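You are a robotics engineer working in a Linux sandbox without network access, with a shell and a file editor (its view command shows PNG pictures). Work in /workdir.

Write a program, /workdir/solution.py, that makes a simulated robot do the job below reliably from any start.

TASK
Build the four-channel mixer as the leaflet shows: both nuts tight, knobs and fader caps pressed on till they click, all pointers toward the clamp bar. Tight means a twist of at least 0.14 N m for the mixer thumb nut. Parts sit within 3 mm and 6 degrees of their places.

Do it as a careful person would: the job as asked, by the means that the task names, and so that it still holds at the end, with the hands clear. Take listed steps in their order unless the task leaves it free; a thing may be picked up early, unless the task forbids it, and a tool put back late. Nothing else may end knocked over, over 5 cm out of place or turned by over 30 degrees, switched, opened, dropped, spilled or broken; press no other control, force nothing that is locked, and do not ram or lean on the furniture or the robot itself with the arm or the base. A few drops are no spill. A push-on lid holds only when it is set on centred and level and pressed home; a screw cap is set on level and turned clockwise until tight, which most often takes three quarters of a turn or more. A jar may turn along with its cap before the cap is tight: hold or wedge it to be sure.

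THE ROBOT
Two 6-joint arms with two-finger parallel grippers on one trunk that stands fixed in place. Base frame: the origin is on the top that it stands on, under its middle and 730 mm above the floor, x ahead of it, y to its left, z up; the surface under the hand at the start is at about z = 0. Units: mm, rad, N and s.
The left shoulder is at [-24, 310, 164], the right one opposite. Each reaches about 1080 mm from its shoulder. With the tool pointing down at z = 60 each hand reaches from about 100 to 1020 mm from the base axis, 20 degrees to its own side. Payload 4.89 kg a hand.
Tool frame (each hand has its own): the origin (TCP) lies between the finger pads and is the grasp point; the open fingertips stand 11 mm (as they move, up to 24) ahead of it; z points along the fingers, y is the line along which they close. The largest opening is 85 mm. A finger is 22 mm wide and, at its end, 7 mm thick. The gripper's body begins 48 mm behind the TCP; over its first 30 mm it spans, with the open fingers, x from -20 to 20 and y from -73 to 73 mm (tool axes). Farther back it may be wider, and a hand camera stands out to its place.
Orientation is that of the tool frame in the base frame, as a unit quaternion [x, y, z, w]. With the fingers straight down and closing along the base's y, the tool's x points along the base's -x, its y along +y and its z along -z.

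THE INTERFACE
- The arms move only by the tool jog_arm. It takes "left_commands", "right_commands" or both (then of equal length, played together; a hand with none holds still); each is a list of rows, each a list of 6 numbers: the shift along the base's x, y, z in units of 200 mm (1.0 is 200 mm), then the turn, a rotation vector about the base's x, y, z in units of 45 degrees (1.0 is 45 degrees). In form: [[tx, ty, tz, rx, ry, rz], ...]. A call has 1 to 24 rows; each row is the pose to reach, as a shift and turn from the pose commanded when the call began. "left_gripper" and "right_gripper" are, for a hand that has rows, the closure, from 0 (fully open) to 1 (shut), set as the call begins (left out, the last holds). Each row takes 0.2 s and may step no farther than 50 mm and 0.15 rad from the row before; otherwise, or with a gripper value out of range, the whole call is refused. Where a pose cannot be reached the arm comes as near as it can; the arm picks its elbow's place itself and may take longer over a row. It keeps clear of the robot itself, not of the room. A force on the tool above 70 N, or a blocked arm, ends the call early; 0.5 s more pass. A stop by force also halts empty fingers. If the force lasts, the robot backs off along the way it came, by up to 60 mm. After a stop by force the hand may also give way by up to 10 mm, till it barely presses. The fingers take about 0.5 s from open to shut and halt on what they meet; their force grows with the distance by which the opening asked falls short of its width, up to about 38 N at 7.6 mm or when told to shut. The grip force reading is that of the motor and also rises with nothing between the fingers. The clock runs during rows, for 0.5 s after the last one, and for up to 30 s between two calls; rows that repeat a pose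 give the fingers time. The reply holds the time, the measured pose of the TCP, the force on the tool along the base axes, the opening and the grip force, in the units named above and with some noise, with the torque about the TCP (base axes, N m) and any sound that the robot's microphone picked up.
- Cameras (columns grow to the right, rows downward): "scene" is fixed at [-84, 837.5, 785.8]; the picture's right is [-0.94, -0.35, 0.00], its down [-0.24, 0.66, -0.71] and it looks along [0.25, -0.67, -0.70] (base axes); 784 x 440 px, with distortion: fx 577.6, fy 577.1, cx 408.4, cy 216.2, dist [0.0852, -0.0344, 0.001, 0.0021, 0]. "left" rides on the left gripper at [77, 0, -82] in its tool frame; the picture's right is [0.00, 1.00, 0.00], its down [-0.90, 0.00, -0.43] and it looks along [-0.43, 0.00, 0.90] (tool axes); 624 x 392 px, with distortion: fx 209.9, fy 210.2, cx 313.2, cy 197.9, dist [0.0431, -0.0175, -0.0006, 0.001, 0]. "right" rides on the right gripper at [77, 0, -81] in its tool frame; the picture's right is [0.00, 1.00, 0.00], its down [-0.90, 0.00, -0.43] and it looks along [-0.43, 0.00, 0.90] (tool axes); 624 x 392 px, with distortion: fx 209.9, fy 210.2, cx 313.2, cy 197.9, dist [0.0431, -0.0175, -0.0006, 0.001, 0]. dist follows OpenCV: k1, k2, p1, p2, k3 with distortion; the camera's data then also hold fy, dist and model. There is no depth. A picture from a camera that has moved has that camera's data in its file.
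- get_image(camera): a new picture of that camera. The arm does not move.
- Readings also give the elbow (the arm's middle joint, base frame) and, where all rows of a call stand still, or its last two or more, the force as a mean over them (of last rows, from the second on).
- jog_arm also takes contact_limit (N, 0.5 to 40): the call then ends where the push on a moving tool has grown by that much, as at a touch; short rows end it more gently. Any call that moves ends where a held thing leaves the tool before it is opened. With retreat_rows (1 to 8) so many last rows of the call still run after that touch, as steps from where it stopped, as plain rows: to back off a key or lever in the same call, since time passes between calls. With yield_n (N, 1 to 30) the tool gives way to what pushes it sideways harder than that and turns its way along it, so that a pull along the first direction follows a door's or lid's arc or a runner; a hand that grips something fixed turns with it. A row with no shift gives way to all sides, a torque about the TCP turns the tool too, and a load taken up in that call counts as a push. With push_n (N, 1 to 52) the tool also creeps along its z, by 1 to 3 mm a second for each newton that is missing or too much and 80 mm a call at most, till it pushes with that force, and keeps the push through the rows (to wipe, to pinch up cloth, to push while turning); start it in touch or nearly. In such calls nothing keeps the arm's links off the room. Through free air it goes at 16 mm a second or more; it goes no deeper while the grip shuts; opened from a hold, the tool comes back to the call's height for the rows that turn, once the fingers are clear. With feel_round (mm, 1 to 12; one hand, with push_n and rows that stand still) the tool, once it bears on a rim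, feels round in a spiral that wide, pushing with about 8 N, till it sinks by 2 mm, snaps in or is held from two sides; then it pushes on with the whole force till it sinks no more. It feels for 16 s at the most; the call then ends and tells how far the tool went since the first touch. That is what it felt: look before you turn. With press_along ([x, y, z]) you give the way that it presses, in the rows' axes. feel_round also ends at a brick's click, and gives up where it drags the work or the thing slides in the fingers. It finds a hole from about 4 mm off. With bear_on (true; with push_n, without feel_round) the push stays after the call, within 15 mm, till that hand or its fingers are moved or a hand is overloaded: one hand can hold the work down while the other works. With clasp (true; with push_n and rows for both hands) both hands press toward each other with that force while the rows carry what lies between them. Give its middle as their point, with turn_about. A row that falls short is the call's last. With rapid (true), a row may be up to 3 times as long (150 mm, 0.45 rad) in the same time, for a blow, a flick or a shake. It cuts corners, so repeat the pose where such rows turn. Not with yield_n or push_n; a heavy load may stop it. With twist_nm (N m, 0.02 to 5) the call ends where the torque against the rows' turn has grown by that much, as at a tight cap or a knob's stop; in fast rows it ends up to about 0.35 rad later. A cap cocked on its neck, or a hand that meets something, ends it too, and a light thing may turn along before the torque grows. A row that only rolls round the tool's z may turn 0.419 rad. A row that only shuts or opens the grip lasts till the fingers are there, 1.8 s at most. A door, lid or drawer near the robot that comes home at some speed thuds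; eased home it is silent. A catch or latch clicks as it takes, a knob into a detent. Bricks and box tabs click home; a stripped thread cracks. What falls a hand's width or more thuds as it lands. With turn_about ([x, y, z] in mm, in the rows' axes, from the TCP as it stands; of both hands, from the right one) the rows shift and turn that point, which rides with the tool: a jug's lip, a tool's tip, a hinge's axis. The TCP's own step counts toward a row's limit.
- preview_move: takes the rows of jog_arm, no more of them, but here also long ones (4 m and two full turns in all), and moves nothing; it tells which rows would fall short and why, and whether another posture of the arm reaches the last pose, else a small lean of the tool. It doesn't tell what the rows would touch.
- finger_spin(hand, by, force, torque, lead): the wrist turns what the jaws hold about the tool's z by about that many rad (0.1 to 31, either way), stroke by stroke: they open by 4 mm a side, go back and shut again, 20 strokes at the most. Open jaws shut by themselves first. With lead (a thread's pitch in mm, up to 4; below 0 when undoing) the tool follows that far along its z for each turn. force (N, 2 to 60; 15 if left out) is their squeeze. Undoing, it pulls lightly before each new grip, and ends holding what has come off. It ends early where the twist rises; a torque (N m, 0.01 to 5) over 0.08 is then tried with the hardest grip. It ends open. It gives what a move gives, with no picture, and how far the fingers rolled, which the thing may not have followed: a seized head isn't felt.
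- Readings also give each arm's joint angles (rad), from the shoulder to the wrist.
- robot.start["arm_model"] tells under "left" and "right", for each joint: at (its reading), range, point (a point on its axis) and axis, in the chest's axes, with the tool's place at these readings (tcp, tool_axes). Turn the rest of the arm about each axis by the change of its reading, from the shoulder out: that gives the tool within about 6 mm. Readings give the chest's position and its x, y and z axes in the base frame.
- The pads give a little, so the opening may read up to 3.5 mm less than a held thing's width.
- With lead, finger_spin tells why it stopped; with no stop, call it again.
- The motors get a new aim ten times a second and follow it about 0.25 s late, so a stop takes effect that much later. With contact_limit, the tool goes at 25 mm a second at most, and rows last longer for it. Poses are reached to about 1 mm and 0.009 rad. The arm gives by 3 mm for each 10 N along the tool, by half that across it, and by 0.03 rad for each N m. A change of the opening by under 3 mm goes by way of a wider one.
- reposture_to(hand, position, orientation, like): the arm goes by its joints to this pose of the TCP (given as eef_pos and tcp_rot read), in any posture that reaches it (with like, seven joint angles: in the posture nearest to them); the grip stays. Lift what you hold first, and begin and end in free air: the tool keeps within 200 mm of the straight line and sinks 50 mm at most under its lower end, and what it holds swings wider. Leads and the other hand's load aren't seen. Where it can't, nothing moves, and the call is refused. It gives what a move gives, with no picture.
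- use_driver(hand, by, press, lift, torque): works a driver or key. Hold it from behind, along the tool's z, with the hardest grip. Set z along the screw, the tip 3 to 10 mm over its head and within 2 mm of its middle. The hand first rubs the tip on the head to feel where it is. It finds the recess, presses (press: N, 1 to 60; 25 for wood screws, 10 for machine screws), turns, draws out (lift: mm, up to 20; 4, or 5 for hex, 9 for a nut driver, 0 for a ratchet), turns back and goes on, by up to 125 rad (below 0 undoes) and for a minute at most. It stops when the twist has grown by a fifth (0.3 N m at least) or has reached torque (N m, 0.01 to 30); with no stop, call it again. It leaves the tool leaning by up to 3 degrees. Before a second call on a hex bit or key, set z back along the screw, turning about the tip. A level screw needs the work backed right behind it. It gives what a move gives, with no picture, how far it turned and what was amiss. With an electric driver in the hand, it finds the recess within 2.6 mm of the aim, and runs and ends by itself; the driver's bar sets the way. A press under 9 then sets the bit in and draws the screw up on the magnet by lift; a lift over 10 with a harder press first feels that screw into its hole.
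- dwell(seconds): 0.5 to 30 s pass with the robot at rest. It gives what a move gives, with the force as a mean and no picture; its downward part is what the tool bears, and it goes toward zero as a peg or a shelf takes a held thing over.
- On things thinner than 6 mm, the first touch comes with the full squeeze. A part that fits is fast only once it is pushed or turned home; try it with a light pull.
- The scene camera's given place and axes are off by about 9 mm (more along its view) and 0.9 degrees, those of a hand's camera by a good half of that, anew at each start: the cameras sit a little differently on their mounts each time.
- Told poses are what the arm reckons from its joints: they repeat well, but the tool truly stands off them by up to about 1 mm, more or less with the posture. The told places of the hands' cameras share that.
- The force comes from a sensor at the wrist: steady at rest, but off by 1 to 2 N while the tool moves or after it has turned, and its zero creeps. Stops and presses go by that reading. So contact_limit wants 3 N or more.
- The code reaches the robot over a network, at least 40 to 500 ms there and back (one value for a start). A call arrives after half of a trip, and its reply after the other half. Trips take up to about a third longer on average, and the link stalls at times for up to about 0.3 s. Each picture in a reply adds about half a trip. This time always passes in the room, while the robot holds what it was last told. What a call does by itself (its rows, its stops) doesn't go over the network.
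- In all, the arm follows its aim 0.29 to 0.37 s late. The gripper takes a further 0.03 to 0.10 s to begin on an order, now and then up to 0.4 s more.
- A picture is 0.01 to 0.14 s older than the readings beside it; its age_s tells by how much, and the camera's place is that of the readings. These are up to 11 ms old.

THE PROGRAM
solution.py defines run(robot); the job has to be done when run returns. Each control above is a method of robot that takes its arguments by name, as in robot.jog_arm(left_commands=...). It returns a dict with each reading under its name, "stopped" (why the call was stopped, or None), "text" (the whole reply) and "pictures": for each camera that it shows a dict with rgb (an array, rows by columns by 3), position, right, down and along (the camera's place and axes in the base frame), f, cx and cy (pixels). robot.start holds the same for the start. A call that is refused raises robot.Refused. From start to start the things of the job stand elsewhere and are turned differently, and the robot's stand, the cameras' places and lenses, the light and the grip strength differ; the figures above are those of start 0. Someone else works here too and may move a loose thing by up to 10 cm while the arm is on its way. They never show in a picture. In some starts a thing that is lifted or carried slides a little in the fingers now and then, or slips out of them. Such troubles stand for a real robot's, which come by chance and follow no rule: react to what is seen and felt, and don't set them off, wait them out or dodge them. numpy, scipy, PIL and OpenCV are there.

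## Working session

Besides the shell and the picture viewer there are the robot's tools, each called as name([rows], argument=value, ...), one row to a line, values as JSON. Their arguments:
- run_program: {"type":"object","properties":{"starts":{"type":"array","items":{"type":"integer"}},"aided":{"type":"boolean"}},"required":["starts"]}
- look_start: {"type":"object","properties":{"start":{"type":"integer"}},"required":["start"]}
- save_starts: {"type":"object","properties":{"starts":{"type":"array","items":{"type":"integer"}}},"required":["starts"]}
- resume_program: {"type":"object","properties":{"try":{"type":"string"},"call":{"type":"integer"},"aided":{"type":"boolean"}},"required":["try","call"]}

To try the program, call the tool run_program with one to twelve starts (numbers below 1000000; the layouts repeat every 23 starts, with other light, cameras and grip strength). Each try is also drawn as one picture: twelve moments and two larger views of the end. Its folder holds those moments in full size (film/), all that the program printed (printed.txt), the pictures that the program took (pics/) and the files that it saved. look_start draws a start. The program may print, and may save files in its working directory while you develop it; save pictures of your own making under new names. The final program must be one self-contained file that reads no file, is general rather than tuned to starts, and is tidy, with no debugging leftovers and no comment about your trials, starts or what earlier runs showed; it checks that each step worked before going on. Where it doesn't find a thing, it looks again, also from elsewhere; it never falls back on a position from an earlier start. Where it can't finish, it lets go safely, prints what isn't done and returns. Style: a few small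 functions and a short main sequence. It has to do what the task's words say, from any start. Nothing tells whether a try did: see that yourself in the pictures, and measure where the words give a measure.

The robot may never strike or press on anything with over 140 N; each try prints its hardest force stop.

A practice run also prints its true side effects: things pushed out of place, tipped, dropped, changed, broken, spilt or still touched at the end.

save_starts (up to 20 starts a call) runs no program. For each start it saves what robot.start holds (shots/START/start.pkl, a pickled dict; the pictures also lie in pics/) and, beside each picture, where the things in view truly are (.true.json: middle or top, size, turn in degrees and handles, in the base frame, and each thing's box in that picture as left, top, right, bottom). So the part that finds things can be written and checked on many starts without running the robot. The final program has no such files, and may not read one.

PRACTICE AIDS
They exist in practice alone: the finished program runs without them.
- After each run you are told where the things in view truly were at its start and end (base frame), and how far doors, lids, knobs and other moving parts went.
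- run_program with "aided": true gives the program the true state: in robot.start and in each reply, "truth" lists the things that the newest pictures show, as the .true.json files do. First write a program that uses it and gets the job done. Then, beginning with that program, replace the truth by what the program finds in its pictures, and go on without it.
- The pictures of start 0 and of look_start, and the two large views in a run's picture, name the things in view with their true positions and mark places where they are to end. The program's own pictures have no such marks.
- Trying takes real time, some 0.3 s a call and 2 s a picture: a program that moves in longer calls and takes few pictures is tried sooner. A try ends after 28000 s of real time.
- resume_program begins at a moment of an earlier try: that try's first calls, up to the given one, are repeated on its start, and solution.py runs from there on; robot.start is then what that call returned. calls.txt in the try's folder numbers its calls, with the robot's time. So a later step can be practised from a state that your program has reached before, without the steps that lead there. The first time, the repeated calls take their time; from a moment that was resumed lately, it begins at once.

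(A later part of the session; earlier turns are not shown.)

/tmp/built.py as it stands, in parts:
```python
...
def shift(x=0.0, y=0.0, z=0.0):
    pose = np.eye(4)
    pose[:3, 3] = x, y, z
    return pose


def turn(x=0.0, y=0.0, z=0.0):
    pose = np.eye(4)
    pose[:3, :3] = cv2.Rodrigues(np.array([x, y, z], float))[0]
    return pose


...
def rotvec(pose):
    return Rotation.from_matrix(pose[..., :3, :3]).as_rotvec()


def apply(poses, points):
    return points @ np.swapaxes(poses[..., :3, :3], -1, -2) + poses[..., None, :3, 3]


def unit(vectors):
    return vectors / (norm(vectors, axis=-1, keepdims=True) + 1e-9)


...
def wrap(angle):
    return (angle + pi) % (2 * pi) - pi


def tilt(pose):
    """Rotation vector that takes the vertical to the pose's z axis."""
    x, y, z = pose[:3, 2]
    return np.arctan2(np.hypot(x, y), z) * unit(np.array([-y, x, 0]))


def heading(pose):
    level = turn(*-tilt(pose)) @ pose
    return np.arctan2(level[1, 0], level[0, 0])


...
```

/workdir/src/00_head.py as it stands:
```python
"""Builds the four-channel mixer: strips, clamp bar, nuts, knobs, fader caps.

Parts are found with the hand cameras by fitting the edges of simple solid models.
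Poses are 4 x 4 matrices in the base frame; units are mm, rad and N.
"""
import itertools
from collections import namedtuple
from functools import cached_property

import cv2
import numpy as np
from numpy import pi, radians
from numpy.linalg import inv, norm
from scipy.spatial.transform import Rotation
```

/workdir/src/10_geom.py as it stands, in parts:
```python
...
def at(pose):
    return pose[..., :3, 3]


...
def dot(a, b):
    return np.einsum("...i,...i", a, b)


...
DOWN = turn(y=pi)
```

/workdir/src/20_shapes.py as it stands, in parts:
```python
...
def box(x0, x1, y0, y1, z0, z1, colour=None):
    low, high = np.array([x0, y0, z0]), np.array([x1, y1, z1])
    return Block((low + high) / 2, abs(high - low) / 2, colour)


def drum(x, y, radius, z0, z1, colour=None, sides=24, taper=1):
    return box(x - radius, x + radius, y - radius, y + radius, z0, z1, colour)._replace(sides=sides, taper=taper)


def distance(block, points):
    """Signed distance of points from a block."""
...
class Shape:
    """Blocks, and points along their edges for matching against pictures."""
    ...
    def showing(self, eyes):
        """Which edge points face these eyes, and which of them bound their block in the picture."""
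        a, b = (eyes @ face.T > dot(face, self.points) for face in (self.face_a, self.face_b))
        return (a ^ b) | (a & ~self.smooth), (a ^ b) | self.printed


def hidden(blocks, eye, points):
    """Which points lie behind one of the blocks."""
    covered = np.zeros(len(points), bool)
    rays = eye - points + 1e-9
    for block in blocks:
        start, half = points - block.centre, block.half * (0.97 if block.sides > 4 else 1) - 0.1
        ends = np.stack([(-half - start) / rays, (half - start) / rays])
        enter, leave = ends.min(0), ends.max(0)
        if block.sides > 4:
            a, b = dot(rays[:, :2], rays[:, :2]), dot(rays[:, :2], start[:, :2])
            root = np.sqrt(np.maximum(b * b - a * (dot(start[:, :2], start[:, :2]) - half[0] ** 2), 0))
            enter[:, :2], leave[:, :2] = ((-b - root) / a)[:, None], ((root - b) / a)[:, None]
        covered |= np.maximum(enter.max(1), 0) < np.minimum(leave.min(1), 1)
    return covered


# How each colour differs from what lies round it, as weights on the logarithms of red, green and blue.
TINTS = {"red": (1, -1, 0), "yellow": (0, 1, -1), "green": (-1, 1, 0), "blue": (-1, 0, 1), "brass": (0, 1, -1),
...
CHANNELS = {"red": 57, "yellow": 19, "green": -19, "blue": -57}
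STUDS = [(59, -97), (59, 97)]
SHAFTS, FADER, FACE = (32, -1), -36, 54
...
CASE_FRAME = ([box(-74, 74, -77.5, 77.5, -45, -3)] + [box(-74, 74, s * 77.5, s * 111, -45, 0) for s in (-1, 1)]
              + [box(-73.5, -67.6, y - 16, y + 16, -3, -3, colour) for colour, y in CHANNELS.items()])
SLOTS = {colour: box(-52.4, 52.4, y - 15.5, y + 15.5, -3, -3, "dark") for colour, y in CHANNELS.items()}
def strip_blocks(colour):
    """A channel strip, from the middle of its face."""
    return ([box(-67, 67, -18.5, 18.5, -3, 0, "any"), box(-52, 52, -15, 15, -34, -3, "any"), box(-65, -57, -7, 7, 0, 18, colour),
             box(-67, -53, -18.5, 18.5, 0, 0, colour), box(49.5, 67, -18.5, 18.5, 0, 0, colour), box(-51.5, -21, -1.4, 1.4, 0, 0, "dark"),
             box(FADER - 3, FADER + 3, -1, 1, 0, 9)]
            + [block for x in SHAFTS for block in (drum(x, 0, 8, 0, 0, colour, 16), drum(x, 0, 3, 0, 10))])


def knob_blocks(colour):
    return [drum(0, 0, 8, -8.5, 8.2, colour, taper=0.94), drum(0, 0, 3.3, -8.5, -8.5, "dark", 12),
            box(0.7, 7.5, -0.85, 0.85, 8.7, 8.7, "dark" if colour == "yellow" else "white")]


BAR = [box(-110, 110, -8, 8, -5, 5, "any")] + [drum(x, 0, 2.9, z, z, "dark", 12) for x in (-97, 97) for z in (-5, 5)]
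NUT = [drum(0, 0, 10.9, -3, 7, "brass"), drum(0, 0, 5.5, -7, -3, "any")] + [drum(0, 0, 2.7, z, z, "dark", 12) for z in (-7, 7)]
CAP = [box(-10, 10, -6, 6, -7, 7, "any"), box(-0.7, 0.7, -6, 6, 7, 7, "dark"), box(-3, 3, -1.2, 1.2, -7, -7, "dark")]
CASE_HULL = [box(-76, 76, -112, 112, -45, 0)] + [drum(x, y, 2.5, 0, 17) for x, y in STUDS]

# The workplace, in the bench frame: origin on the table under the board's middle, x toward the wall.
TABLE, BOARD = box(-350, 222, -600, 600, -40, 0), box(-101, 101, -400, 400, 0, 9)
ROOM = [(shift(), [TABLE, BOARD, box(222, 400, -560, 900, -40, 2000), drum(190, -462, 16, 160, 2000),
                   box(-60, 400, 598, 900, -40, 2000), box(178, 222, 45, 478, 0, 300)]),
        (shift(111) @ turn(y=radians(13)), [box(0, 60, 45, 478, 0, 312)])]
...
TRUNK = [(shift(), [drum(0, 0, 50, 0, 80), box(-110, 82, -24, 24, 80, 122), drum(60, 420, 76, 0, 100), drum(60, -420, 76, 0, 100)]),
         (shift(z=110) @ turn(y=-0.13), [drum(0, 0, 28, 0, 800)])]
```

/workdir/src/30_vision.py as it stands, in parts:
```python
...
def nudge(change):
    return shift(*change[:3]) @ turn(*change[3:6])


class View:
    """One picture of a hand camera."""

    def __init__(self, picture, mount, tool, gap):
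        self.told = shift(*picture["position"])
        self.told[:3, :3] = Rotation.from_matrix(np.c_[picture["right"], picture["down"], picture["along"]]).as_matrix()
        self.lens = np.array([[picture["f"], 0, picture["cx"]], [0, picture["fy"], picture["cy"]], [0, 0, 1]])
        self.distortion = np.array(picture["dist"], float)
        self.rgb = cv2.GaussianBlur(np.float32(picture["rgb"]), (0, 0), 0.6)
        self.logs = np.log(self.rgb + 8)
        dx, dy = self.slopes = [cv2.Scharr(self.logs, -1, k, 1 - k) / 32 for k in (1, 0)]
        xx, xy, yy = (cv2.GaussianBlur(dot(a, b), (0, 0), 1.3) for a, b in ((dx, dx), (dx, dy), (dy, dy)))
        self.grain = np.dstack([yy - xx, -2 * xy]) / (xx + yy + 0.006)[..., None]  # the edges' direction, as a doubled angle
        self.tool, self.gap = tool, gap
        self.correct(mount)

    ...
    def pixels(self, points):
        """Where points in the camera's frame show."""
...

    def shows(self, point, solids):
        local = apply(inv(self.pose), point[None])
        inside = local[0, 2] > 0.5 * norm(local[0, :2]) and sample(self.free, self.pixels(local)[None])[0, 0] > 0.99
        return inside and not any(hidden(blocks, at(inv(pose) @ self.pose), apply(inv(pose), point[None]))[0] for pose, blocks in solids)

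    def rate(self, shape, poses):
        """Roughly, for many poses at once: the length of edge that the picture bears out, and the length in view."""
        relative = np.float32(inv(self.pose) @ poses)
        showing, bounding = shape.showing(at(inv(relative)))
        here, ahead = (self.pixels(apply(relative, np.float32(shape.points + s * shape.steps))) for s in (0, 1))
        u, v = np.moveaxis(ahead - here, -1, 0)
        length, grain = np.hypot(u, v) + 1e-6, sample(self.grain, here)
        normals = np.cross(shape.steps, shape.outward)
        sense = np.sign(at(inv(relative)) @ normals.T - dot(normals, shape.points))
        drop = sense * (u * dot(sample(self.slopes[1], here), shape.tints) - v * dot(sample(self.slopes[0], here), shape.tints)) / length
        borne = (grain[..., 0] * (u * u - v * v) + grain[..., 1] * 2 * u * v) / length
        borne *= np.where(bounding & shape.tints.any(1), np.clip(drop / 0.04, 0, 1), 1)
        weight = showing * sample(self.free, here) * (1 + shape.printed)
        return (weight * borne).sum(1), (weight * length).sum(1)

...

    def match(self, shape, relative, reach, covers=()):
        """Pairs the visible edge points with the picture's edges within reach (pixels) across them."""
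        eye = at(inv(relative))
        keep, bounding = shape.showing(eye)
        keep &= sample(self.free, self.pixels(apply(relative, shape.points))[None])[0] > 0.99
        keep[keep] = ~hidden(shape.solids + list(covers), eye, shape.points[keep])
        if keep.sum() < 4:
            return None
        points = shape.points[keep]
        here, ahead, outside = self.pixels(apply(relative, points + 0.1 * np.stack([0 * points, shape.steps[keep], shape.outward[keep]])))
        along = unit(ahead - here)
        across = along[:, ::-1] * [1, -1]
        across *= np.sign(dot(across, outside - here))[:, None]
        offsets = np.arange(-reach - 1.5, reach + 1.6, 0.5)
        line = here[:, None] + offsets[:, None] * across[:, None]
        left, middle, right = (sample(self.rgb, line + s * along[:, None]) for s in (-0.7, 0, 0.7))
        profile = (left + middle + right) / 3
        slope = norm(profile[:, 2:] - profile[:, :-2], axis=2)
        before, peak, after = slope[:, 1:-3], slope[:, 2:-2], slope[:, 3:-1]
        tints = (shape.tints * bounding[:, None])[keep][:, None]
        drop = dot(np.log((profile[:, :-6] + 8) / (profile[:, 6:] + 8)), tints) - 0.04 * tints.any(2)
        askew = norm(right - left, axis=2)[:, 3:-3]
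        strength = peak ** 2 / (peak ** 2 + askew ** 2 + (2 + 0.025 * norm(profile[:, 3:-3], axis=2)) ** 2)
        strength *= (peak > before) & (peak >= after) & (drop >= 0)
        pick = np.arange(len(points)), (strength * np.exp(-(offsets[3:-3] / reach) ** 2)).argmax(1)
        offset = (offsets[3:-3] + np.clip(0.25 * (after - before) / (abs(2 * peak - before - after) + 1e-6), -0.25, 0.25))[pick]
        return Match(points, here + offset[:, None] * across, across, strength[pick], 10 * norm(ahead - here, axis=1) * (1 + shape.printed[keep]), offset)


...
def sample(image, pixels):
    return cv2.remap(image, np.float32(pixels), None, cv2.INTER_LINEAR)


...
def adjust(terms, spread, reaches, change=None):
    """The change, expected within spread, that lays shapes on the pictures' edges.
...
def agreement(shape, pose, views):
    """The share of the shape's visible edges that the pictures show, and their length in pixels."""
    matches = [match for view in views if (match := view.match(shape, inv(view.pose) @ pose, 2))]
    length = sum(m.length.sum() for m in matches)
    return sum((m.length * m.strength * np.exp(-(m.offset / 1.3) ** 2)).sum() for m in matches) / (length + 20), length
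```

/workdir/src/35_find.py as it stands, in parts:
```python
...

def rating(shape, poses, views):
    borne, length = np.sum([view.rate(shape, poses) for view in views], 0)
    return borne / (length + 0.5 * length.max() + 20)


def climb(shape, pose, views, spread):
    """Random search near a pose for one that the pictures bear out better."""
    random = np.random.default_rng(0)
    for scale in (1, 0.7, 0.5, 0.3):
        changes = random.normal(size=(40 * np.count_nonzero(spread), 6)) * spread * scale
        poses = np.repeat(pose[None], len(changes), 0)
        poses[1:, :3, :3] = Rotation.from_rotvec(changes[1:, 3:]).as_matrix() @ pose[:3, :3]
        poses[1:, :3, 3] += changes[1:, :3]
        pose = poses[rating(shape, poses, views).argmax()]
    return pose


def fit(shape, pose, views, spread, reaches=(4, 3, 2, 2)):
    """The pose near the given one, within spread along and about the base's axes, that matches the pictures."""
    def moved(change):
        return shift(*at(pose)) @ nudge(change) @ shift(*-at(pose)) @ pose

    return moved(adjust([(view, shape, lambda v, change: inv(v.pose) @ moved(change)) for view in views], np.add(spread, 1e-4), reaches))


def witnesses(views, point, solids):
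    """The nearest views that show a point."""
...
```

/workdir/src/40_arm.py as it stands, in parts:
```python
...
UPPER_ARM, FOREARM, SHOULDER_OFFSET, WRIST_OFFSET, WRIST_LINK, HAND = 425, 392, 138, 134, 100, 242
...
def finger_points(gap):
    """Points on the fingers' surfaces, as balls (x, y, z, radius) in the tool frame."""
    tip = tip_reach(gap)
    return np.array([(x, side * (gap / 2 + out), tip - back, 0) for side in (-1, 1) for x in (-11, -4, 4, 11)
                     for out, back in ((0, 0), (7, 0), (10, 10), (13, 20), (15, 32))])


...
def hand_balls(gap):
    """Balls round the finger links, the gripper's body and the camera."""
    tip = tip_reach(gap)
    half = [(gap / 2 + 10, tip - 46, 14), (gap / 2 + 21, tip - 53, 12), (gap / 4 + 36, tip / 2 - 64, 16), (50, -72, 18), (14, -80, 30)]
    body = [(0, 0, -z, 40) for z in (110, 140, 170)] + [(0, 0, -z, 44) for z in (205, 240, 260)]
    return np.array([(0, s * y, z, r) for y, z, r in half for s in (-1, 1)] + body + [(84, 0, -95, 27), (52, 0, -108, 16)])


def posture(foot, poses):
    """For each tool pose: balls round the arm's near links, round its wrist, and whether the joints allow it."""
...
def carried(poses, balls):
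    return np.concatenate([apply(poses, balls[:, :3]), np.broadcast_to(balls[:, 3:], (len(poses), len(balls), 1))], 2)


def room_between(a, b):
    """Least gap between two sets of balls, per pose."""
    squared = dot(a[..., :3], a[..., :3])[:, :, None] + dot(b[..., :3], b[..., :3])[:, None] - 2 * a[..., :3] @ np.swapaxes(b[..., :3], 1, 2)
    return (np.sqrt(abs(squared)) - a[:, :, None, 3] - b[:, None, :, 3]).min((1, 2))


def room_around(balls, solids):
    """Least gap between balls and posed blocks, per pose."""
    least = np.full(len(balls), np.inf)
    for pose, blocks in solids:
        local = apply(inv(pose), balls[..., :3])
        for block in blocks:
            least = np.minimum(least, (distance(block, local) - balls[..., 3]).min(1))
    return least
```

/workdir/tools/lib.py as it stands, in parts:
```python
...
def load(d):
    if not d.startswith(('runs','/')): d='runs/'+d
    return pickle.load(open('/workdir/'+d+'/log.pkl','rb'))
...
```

```bash
cd /workdir; cp -r src dev/src_v0; python - <<'E'
p='src/20_shapes.py';s=open(p).read()
a=s.index('def hidden');b=s.index('# How each colour')
s=s[:a]+'''def hidden(solids, eye, points):
    """Which points lie behind one of the solids; a solid is a pose and blocks."""
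    covered = np.zeros(len(points), bool)
    for pose, blocks in solids:
        local = apply(inv(pose), np.r_[[eye], points])
        rays = local[0] - local[1:] + 1e-9
        for block in blocks:
            start, half = local[1:] - block.centre, block.half * (0.93 if block.sides > 4 else 1) - 0.1
            ends = np.stack([(-half - start) / rays, (half - start) / rays])
            enter, leave = ends.min(0), ends.max(0)
            if block.sides > 4:
                a, b = dot(rays[:, :2], rays[:, :2]), dot(rays[:, :2], start[:, :2])
                root = np.sqrt(np.maximum(b * b - a * (dot(start[:, :2], start[:, :2]) - half[0] ** 2), 0))
                enter[:, :2], leave[:, :2] = ((-b - root) / a)[:, None], ((root - b) / a)[:, None]
            covered |= np.maximum(enter.max(1), 0) < np.minimum(leave.min(1), 1)
    return covered


'''.replace("block.half * (0.93 if block.sides > 4 else 1) - 0.1","block.half * ((0.93, 0.93, 1) if block.sides > 4 else 1) - 0.1")+s[b:]
s=s.replace('''BAR = [box(-110, 110, -8, 8, -5, 5, "any")] + [drum(x, 0, 2.9, z, z, "dark", 12) for x in (-97, 97) for z in (-5, 5)]''','''BAR_BLOCKS = [box(-8, 8, -110, 110, -5, 5, "any")] + [drum(0, y, 2.9, z, z, "dark", 12) for _, y in STUDS for z in (-5, 5)]''')
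s=s.replace("NUT = [","NUT_BLOCKS = [").replace('CAP = [box(-10, 10, -6, 6, -7, 7, "any"), box(-0.7, 0.7, -6, 6, 7, 7, "dark")','CAP_BLOCKS = [box(-9.8, 9.8, -5.8, 5.8, -7, 7, "any"), box(-0.7, 0.7, -5.8, 5.8, 7, 7, "dark")')
s=s.replace('''[drum(x, y, 2.5, 0, 17) for x, y in STUDS]
''','''[drum(x, y, 2.5, 0, 17) for x, y in STUDS]
SHUT_PADS = [box(-8.7, 8.7, s * 0.5, s * 6, -11.7, 24.3, "any") for s in (-1, 1)]
''')
s=s.replace("box(-101, 101, -400, 400, 0, 9)",'box(-101, 101, -400, 400, 0, 9, "any")')
open(p,'w').write(s)

p='src/30_vision.py';s=open(p).read()
s=s.replace('''class View:''','''# Where the hand cameras are said to sit in their tool frames.
CAMERAS = {side: shift(76.9, 0, z) @ turn(y=radians(-25.49)) @ turn(z=pi / 2) for side, z in (("left", -81.8), ("right", -81.0))}


class View:''')
s=s.replace("def __init__(self, picture, mount, tool, gap):","def __init__(self, picture, side, mount, gap):")
s=s.replace("self.tool, self.gap = tool, gap","self.tool, self.gap, self.covers = self.told @ inv(CAMERAS[side]), gap, []")
a=s.index("    def shows");b=s.index("    def rate")
s=s[:a]+'''    def among(self, solids):
        """The same view, allowing for what these solids hide."""
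        view = copy(self)
        view.covers = solids
        return view

    def shows(self, point):
        local = apply(inv(self.pose), point[None])
        inside = local[0, 2] > 0.5 * norm(local[0, :2]) and sample(self.free, self.pixels(local)[None])[0, 0] > 0.99
        return inside and not hidden(self.covers, at(self.pose), point[None])[0]

'''+s[b:]
s=s.replace("reach, covers=()):","reach):").replace('''        eye = at(inv(relative))
        keep, bounding = shape.showing(eye)
''','''        pose = self.pose @ relative
        keep, bounding = shape.showing(at(inv(relative)))
''').replace("~hidden(shape.solids + list(covers), eye, shape.points[keep])","~hidden([(pose, shape.solids)] + self.covers, at(self.pose), apply(pose, shape.points[keep]))")
s+='''

def rating(shape, poses, views):
    borne, length = np.sum([view.rate(shape, poses) for view in views], 0)
    return borne / (length + 0.5 * length.max() + 20)


def climb(shape, pose, views, spread, axes=np.eye(4)):
    """Random search near a pose, within spread along and about the axes, for one that the pictures bear out better."""
    random = np.random.default_rng(0)
    for scale in (1, 0.7, 0.5, 0.3):
        changes = (random.normal(size=(40 * np.count_nonzero(spread), 6)) * spread * scale).reshape(-1, 2, 3) @ axes[:3, :3].T
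        poses = np.repeat(pose[None], len(changes) + 1, 0)
        poses[1:, :3, 3] += changes[:, 0]
        poses[1:, :3, :3] = Rotation.from_rotvec(changes[:, 1]).as_matrix() @ pose[:3, :3]
        pose = poses[rating(shape, poses, views).argmax()]
    return pose


def fit(shape, pose, views, spread, axes=np.eye(4)):
    """The pose near the given one, within spread along and about the axes, that matches the pictures."""
    centred = shift(*at(pose) - at(axes)) @ axes
    rest = inv(centred) @ pose
    terms = [(view, shape, lambda v, change: inv(v.pose) @ centred @ nudge(change) @ rest) for view in views]
    return centred @ nudge(adjust(terms, np.add(spread, 1e-4), (4, 3, 2, 2))) @ rest
'''
open(p,'w').write(s)
p='src/00_head.py';s=open(p).read()
s=s.replace("import itertools\nfrom collections import namedtuple\nfrom functools import cached_property\n","from collections import Counter, namedtuple\nfrom copy import copy\nfrom functools import cached_property, lru_cache\nfrom itertools import islice, product\n")
open(p,'w').write(s)
p='src/40_arm.py';s=open(p).read()
a=s.index("def room_around")
s=s[:a]+'''def room_around(balls, solids):
    """Least gap between balls and solids, per pose, up to 50 mm."""
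    least = np.full(len(balls), 50.0)
    for pose, blocks in solids if len(balls) else []:
        local = apply(inv(pose), balls[..., :3])
        low, high = (local - balls[..., 3:]).min((0, 1)), (local + balls[..., 3:]).max((0, 1))
        for block in blocks:
            if (np.maximum(low - block.centre, block.centre - high) - block.half).max() < 50:
                least = np.minimum(least, (distance(block, local) - balls[..., 3]).min(1))
    return least


def as_balls(points, radius=0):
    return np.c_[points, np.full(len(points), radius)]
'''
open(p,'w').write(s)
E
rm src/35_find.py
cat > src/50_kinds.py <<'E'


# ---------------------------------------------------------------- the parts

# A place to grip a part: the fingers close along the frame's y, and their tips go by depth past its origin.
# Handles that cost nothing serve for building the part in.
Handle = namedtuple("Handle", "frame width depth cost")
# A way to lie: the turns that it allows, how freely a pose is fitted, and by how much it must beat lying upright.
Rest = namedtuple("Rest", "turns spread handicap")
Step = namedtuple("Step", "kind place")


class Kind:
    """A sort of part. Anchors are its patches of colour; from rise above its place it is lowered, and let go at drop."""

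    def __init__(self, name, blocks, anchors, tipped, leaning, handles, rise, drop=0, symmetry=1):
        self.name, self.anchors, self.handles, self.rise, self.drop = name, np.array(anchors, float), handles, rise, drop
        self.radius, self.round = max(blocks[0].half), blocks[0].sides > 4
        self.shape, self.sketch = Shape(blocks, 1 + self.radius / 40), Shape(blocks, 2.5 + self.radius / 10)
        self.balls = as_balls(self.sketch.points[~self.sketch.printed][::1 + 3 * self.round])
        self.twins = spins(symmetry)
        self.level = np.array([2.5, 2.5, 0, 0, 0, 2.5 / self.radius])
        self.rests = [Rest(np.array([yaw @ attitude for attitude in group for yaw in spins(int(16 + self.radius))]), spread, handicap)
                      for groups, spread, handicap in (([[np.eye(4)]], self.level, 0), (tipped, self.level, 0.03),
                                                       (leaning, self.level + [0, 0, 2.5, 0.15, 0.15, 0], 0.06)) for group in groups]


def spins(count, phase=0.0):
    return [turn(z=2 * pi * (k + phase) / count) for k in range(count)]


def rolled(*angles, faces=(np.eye(4),)):
    return [turn(x=angle) @ face for angle in angles for face in faces]


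QUARTER, KNOB_FLATS = turn(z=pi / 2), spins(8, 0.5)
STRIPS = {colour: Kind(f"{colour} strip", strip_blocks(colour), [(32, 0, 0), (-1, 0, 0), (-61, 0, 9)],
                       tipped=[rolled(1.46, -1.46)], leaning=[rolled(0.1, -0.1, faces=[QUARTER]), rolled(0.33, -0.33)],
                       handles=[Handle(shift(x), 37, 5.5, abs(x) / 25) for x in (0, -20, 20, -40, 40)]
                       + [Handle(shift(-61, 0, 9) @ QUARTER, 8, 2, 3), Handle(shift(-18, 0, -17) @ turn(x=pi / 2), 34, 4, 3)],
                       rise=43, drop=6) for colour in CHANNELS}
BAR = Kind("clamp bar", BAR_BLOCKS, [(0, 97, 5)], tipped=[], leaning=[rolled(0.06, -0.06)],
           handles=[Handle(shift(y=y) @ QUARTER, 16, 2.5, abs(y) / 25) for y in (0, -25, 25, -50, 50)], rise=28, symmetry=2)
NUT = Kind("thumb nut", NUT_BLOCKS, [(0, 0, 2)], tipped=[rolled(pi / 2, faces=spins(12)[:6]), rolled(pi)], leaning=[rolled(0.3), rolled(0.8)],
           handles=[Handle(flat, 21.3, 3, 0) for flat in spins(12)[:6]] + [Handle(turn(x=pi / 2), 14, 4, 1)], rise=19, symmetry=12)
KNOBS = {colour: Kind(f"{colour} knob", knob_blocks(colour), [(0, 0, 0)],
                      tipped=[rolled(pi / 2, faces=KNOB_FLATS), rolled(pi)], leaning=[rolled(0.6, faces=KNOB_FLATS)],
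                      handles=[Handle(flat, 15.2, 2, 0) for flat in KNOB_FLATS[:4]] + [Handle(KNOB_FLATS[0] @ turn(x=pi / 2), 17, 3, 1)],
                      rise=20) for colour in CHANNELS}
CAP = Kind("fader cap", CAP_BLOCKS, [(0, 0, 7), (0, 6, 0), (0, -6, 0)],
           tipped=[rolled(pi / 2, -pi / 2), rolled(pi / 2, faces=[QUARTER]), rolled(pi)], leaning=[rolled(0.6) + rolled(0.45, faces=[QUARTER])],
           handles=[Handle(np.eye(4), 12, 2, 0), Handle(QUARTER, 20, 2, 0.3), Handle(turn(x=pi / 2), 14, 2, 1)], rise=19, symmetry=2)

# The leaflet's steps, with each part's place in the case's frame.
STEPS = ([Step(STRIPS[colour], shift(0, y)) for colour, y in CHANNELS.items()] + [Step(BAR, shift(59, 0, 5))]
         + [Step(NUT, shift(x, y, 17)) for x, y in STUDS]
         + [Step(KNOBS[colour], shift(x, y, 9)) for colour, y in CHANNELS.items() for x in SHAFTS]
         + [Step(CAP, shift(FADER, y, 8)) for y in CHANNELS.values()])
# The patches that give parts away: colour, size, and the kinds that have them.
CLUES = ([(colour, 16, [STRIPS[colour], KNOBS[colour]] + [NUT] * (colour == "yellow")) for colour in sorted(CHANNELS)]
         + [("dark", 6, [BAR]), ("white", 16, [CAP])])
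E
cat > src/60_scene.py <<'E'


# ---------------------------------------------------------------- finding the parts

SURE, LIKELY, GONE = 0.55, 0.35, 0.22  # shares of a part's edges that the pictures show
CLOSE = 230  # range of a close view


class Part:
    """A loose part, with the views that show it where it lies."""

    def __init__(self, kind, pose, views=(), score=1.0):
        self.kind, self.pose, self.views, self.score = kind, pose, list(views), score
        self.studied = False

    @property
    def solid(self):
        return self.pose, self.kind.shape.solids


class Scene:
    """What is known of the workplace."""

    def __init__(self):
        self.bench = self.case = None
        self.loose, self.built = [], []

    def fixtures(self):
        return TRUNK + ([] if self.bench is None else [(self.bench @ pose, blocks) for pose, blocks in ROOM] + [(self.case, CASE_HULL)])

    def things(self, but=None, near=None):
        parts = self.loose + [Part(step.kind, self.case @ step.place) for step in self.built]
        return [p.solid for p in parts if p is not but and (near is None or norm(at(p.pose) - near) < 90 + p.kind.radius)]

    def solids(self, but=None, near=None):
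        return self.fixtures() + self.things(but, near)

    def floor(self, points):
        """Height of the table, the board or the case under each point."""
        height = np.full(len(points), -999.0)
        for pose, block in ((self.bench, TABLE), (self.bench, BOARD), (self.case, CASE_HULL[0])):
            over = (abs(apply(inv(pose), points) - block.centre) < block.half)[:, :2].all(1)
            height[over] = at(pose)[2] + block.centre[2] + block.half[2]
        return height

    def assembly(self, spacing=3):
        """The case with what has been built into it."""
        slots = [slot for colour, slot in SLOTS.items() if all(step.kind is not STRIPS[colour] for step in self.built)]
        parts = [block._replace(centre=block.centre + at(step.place)) for step in self.built for block in step.kind.shape.blocks]
        return Shape(CASE_FRAME + slots + parts, spacing)

    def follow_case(self, view, held=()):
        """Measures anew where the case stands; tells whether the view shows it."""
        shape, views, spread = self.assembly(), [view.among(list(held))], np.array([3, 3, 0, 0, 0, 0.03])
        case = fit(shape, self.case, views, spread)
        if agreement(shape, case, views)[0] < SURE:
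            case = fit(shape, climb(self.assembly(10), case, views, 3 * spread), views, spread)
        if agreement(shape, case, views)[0] < LIKELY:
            return False
        self.case = case
        return True

    def guesses(self, kind, turns, eye, ray):
        """Poses with these turns that rest on something and have a patch of colour about on the ray."""
        random = np.random.default_rng(0)
        poses = np.repeat(turns, max(len(kind.anchors), 200 // len(turns)), 0)
        anchors = apply(poses, kind.anchors)[np.arange(len(poses)), np.arange(len(poses)) % len(kind.anchors)]
        corners = apply(poses, kind.shape.corners)
        lowest = corners[..., 2:] < corners[..., 2:].min(1, keepdims=True) + 0.5
        feet, kept = (corners * lowest).sum(1) / lowest.sum(1), []
        for ground in (0, 9, FACE):
            poses[:, :3, 3] = eye + np.outer(ground + (anchors - feet)[:, 2] - eye[2], ray / ray[2]) - anchors
            poses[:, :2, 3] += random.normal(0, 16 / kind.radius, (len(poses), 2))
            kept.append(poses[abs(self.floor(at(poses) + feet) - ground) < 3])
        return np.concatenate(kept)

    def explain(self, kinds, view, ray, views):
        """The part that best accounts for a patch of colour on this ray."""
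        point = at(view.pose) + ray * (20 - at(view.pose)[2]) / ray[2]
        solids, options, parts = self.solids(near=point), [], []
        for kind in kinds:
            for rest in kind.rests:
                poses = self.guesses(kind, rest.turns, at(view.pose), ray)
                poses = poses[room_around(as_balls(at(poses), 3)[:, None], solids) > 0]
                poses = poses[~hidden(self.fixtures(), at(view.pose), at(poses) + [0, 0, 5])]
                if len(poses):
                    poses = poses[np.argsort(-rating(kind.sketch, poses, [view]))[:40]]
                    seen = self.witnesses(views, at(poses[0])) or [view]
                    ratings = rating(kind.sketch, poses, seen)
                    options.append((ratings.max() - rest.handicap / 2, kind, rest, poses[ratings.argmax()], seen))
        for _, kind, rest, pose, seen in sorted(options, key=lambda option: -option[0])[:5]:
            pose = climb(kind.sketch, pose, seen, rest.spread)
            poses = np.r_[[pose], shift(*at(pose)) @ rest.turns]
            pose = fit(kind.shape, poses[rating(kind.sketch, poses, seen).argmax()], seen, rest.spread)
            parts.append(Part(kind, pose, seen, agreement(kind.shape, pose, seen)[0] - rest.handicap))
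        return max(parts, key=lambda part: part.score, default=None)

    def witnesses(self, views, point):
        """The three nearest views that show a point."""
        views = sorted(views, key=lambda view: norm(at(view.pose) - point))
        clear = (view for view in views if view.among(self.solids(near=point)).shows(point + [0, 0, 5]))
        return [view.among([(self.case, CASE_HULL[:1])] + self.things(near=point)) for view in islice(clear, 3)]

    def missing(self):
        return Counter(step.kind for step in STEPS) - Counter(item.kind for item in self.built + self.loose)

    def admit(self, part):
        if self.missing()[part.kind] and room_around(as_balls([at(part.pose)], 5)[None], self.things())[0] > 0:
            self.loose.append(part)

    def search(self, views, enough=LIKELY):
        """Looks in these views for the parts whose places aren't known."""
        for colour, size, kinds in CLUES:
            doubtful = []
            spots = [(*spot, view) for view in views if any(self.missing()[kind] for kind in kinds) for spot in view.spots(colour, size)]
            for _, ray, view in sorted(spots, key=lambda spot: -spot[0]):
                line = at(view.pose) + np.outer(np.arange(10, 80, 3) - at(view.pose)[2], ray / ray[2])
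                if len(doubtful) > 12 or not any(self.missing()[kind] for kind in kinds):
                    break
                if room_around(as_balls(line, 2)[None], [part.solid for part in self.loose + doubtful if part.score > 0.45])[0] > 0:
                    if part := self.explain(kinds, view, ray, views):
                        (self.admit if part.score > SURE else doubtful.append)(part)
            for part in sorted(doubtful, key=lambda part: -part.score):
                if part.score > enough:
                    self.admit(part)

    def still_there(self, part, view):
        """How well a new view shows a part where it was; 1 if it doesn't show that place closely."""
        view, shape = view.among(self.solids(part, at(part.pose))), part.kind.shape
        if norm(at(view.pose) - at(part.pose)) > CLOSE + 30 or not view.shows(at(part.pose) + [0, 0, 5]):
            return 1
        return agreement(shape, fit(shape, part.pose, [view], part.kind.level), [view])[0]

    def review(self, view, part):
        """Checks the parts in a close view and measures the given one anew; gives it, or None if it is gone."""
        self.loose.remove(part)
        views = [view] + (part.views if self.still_there(part, view) > GONE else [])
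        self.loose = [other for other in self.loose if self.still_there(other, view) > GONE]
        found = self.explain([part.kind], view, unit(apply(part.pose, part.kind.anchors)[0] - at(view.pose)), views)
        if found and found.score > LIKELY:
            found.studied = part.studied and len(views) > 1
            self.admit(found)
        self.search([view], 0.45)
        return found if found in self.loose else None
E
cat > src/70_motion.py <<'E'


# ---------------------------------------------------------------- moving an arm

class Stuck(Exception):
    """The job can't go on."""


def tool(x, y, z, yaw=0.0, lean_x=0.0, lean_y=0.0):
    """A tool pose; at no yaw and no lean the fingers point down, with the camera on the robot's side."""
    return shift(x, y, z) @ turn(lean_x, lean_y) @ turn(z=yaw) @ DOWN


def above(pose, height):
    return shift(z=height) @ pose


class Arm:
    """One arm. While the other one works it waits at its home."""

    def __init__(self, robot, side, scene):
        self.robot, self.side, self.scene, self.other = robot, side, scene, None
        self.foot = np.add(robot.start["arm_model"][side]["point"][0], robot.start["chest position"])
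        self.mount, self.load, self.hold, self.clicked = np.eye(4), None, None, False
        self.home = self.aim = View(robot.start["pictures"][side], side, self.mount, 85).tool
        self.bias = at(self.aim) - robot.start[f"{side}_eef_pos"]
        self.read(robot.start)

    def read(self, reply):
        self.pose = shift(*reply[f"{self.side}_eef_pos"] + self.bias)
        self.pose[:3, :3] = Rotation.from_quat(reply[f"{self.side}_tcp_rot"]).as_matrix()
        self.gap, self.text = reply[f"{self.side}_finger_gap"], reply["text"]
        self.clicked |= any(line.startswith("heard") and ("snap" in line or "click" in line) for line in self.text.splitlines())

    def look(self):
        view = View(self.robot.get_image(camera=self.side)["pictures"][self.side], self.side, self.mount, self.gap)
        self.aim = self.pose = view.tool
        return view

    def play(self, poses, gap=None, **options):
        """Takes the tool through the poses, a row each; tells whether it got to the end."""
        if gap is not None:
            options[f"{self.side}_gripper"] = 1 - gap / 85
        for first in range(0, len(poses), 24):
            rows = np.array(poses[first:first + 24])
            options[f"{self.side}_commands"] = np.c_[(at(rows) - at(self.aim)) / 200, rotvec(rows @ inv(self.aim)) / (pi / 4)].tolist()
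            reply = self.robot.jog_arm(**options)
            self.read(reply)
            stopped = reply["stopped"] or "out of reach" in self.text
            self.aim = self.pose if stopped or "push_n" in options else rows[-1]
            if stopped:
                return False
        return True

    def stay(self, rows=1, gap=None, **options):
        return self.play([self.aim] * rows, gap, **options)

    def coordinates(self, pose):
        """The arguments of tool() for a pose, with the yaw that the wrist can reach without unwinding."""
        x, y, _ = at(pose) - HAND * pose[:3, 2] - self.foot
        middle = np.arctan2(y, x) + np.sign(self.foot[1]) * np.arcsin(min(1, WRIST_OFFSET / np.hypot(x, y)))
        return (*at(pose), middle + wrap(heading(pose @ DOWN) - middle), *tilt(pose @ DOWN)[:2])

    def line(self, goal, step=45, swing=0.14):
        return between(self.coordinates(self.aim), self.coordinates(goal), step, swing)

    def balls(self, poses, gap):
        near, far, allowed = posture(self.foot, poses)
        return near, far, carried(poses, hand_balls(gap)), allowed

    def margin(self, poses, gap, solids, load=False):
        """For each tool pose: the room to spare round the fingers, the load, the hand and the arm."""
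        near, far, hand, allowed = self.balls(poses, gap)
        links, tips = np.concatenate([near[:, 6:], far], 1), finger_points(gap)
        if load:
            tips = np.r_[tips, carried(self.hold[None], self.load.balls)[0]]
        other = np.concatenate(self.other.balls(self.other.home[None], 50)[:3], 1)
        coarse = [room_around(hand, solids) - 4, room_around(links, solids) - 8, room_between(hand, near) - 8,
                  room_between(np.concatenate([links, hand], 1), other) - 25]
        return np.where(allowed, np.minimum(room_around(carried(poses, tips), solids) - 1.2, 2 * np.min(coarse, 0)), -99)

    def route(self, goal, gap):
        """The corners of a short, free way to the goal, or None."""
        solids, gaps = self.scene.solids(), {round(self.gap), round(gap)}

        def exits(pose):
            here, backed = self.coordinates(pose), self.coordinates(pose @ shift(z=-70))
            raised = [(*here[:2], z, *here[3:]) for z in (105, 135, 165, 230) if z > here[2] + 5]
            clear = (320, here[1], 200, here[3], 0, 0)
            return [[here], [here, backed, clear], [here, *raised[:1], clear]] + [[here, corner] for corner in raised + [backed]]

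        @lru_cache(None)
        def margin(a, b):
            return min(self.margin(np.array(between(a, b, 12, 0.08)), width, solids, self.load).min() for width in gaps)

        def length(corners):
            steps = np.diff(corners, axis=0)
            return np.maximum(norm(steps[:, :3], axis=1), 200 * norm(steps[:, 3:], axis=1)).sum() + 60 * len(corners)

        for corners in sorted((out + back[::-1] for out in exits(self.aim) for back in exits(goal)), key=length):
            ends = {end: margin(end, end) - 1.5 for end in (corners[0], corners[-1])}
            legs = list(zip(corners, corners[1:]))
            if ends[corners[-1]] > -2.5 and all(margin(a, b) >= min(12, ends.get(a, 12), ends.get(b, 12)) for a, b in legs):
                return legs

    def go(self, goal, gap=None):
        """Goes to the goal round whatever is in the way; tells whether it got there."""
        if norm(at(self.other.aim) - at(self.other.home)) > 8 and not self.other.go(self.other.home, 0):
            raise Stuck(f"the {self.other.side} arm can't make way")
        legs = self.route(goal, self.gap if gap is None else gap)
        pace = (45, 0.14) if self.load else (55, 0.33)
        rows = [pose for a, b in legs or [] for pose in between(a, b, *pace) + [tool(*b)]]
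        return bool(rows) and self.play(rows, gap, rapid=not self.load)

    def settle_at(self, home):
        if not self.go(home, 0):
            raise Stuck(f"the {self.side} arm can't get out of the way")
        self.home = home


def between(a, b, step, swing):
    """Tool poses from one set of coordinates to another."""
    change = np.subtract(b, a)
    count = int(max(norm(change[:3]) / step, (abs(change[3]) + norm(change[4:])) / swing)) + 1
    return [tool(*coordinates) for coordinates in np.linspace(a, b, count + 1)[1:]]
E
```

```text
(no output)
```

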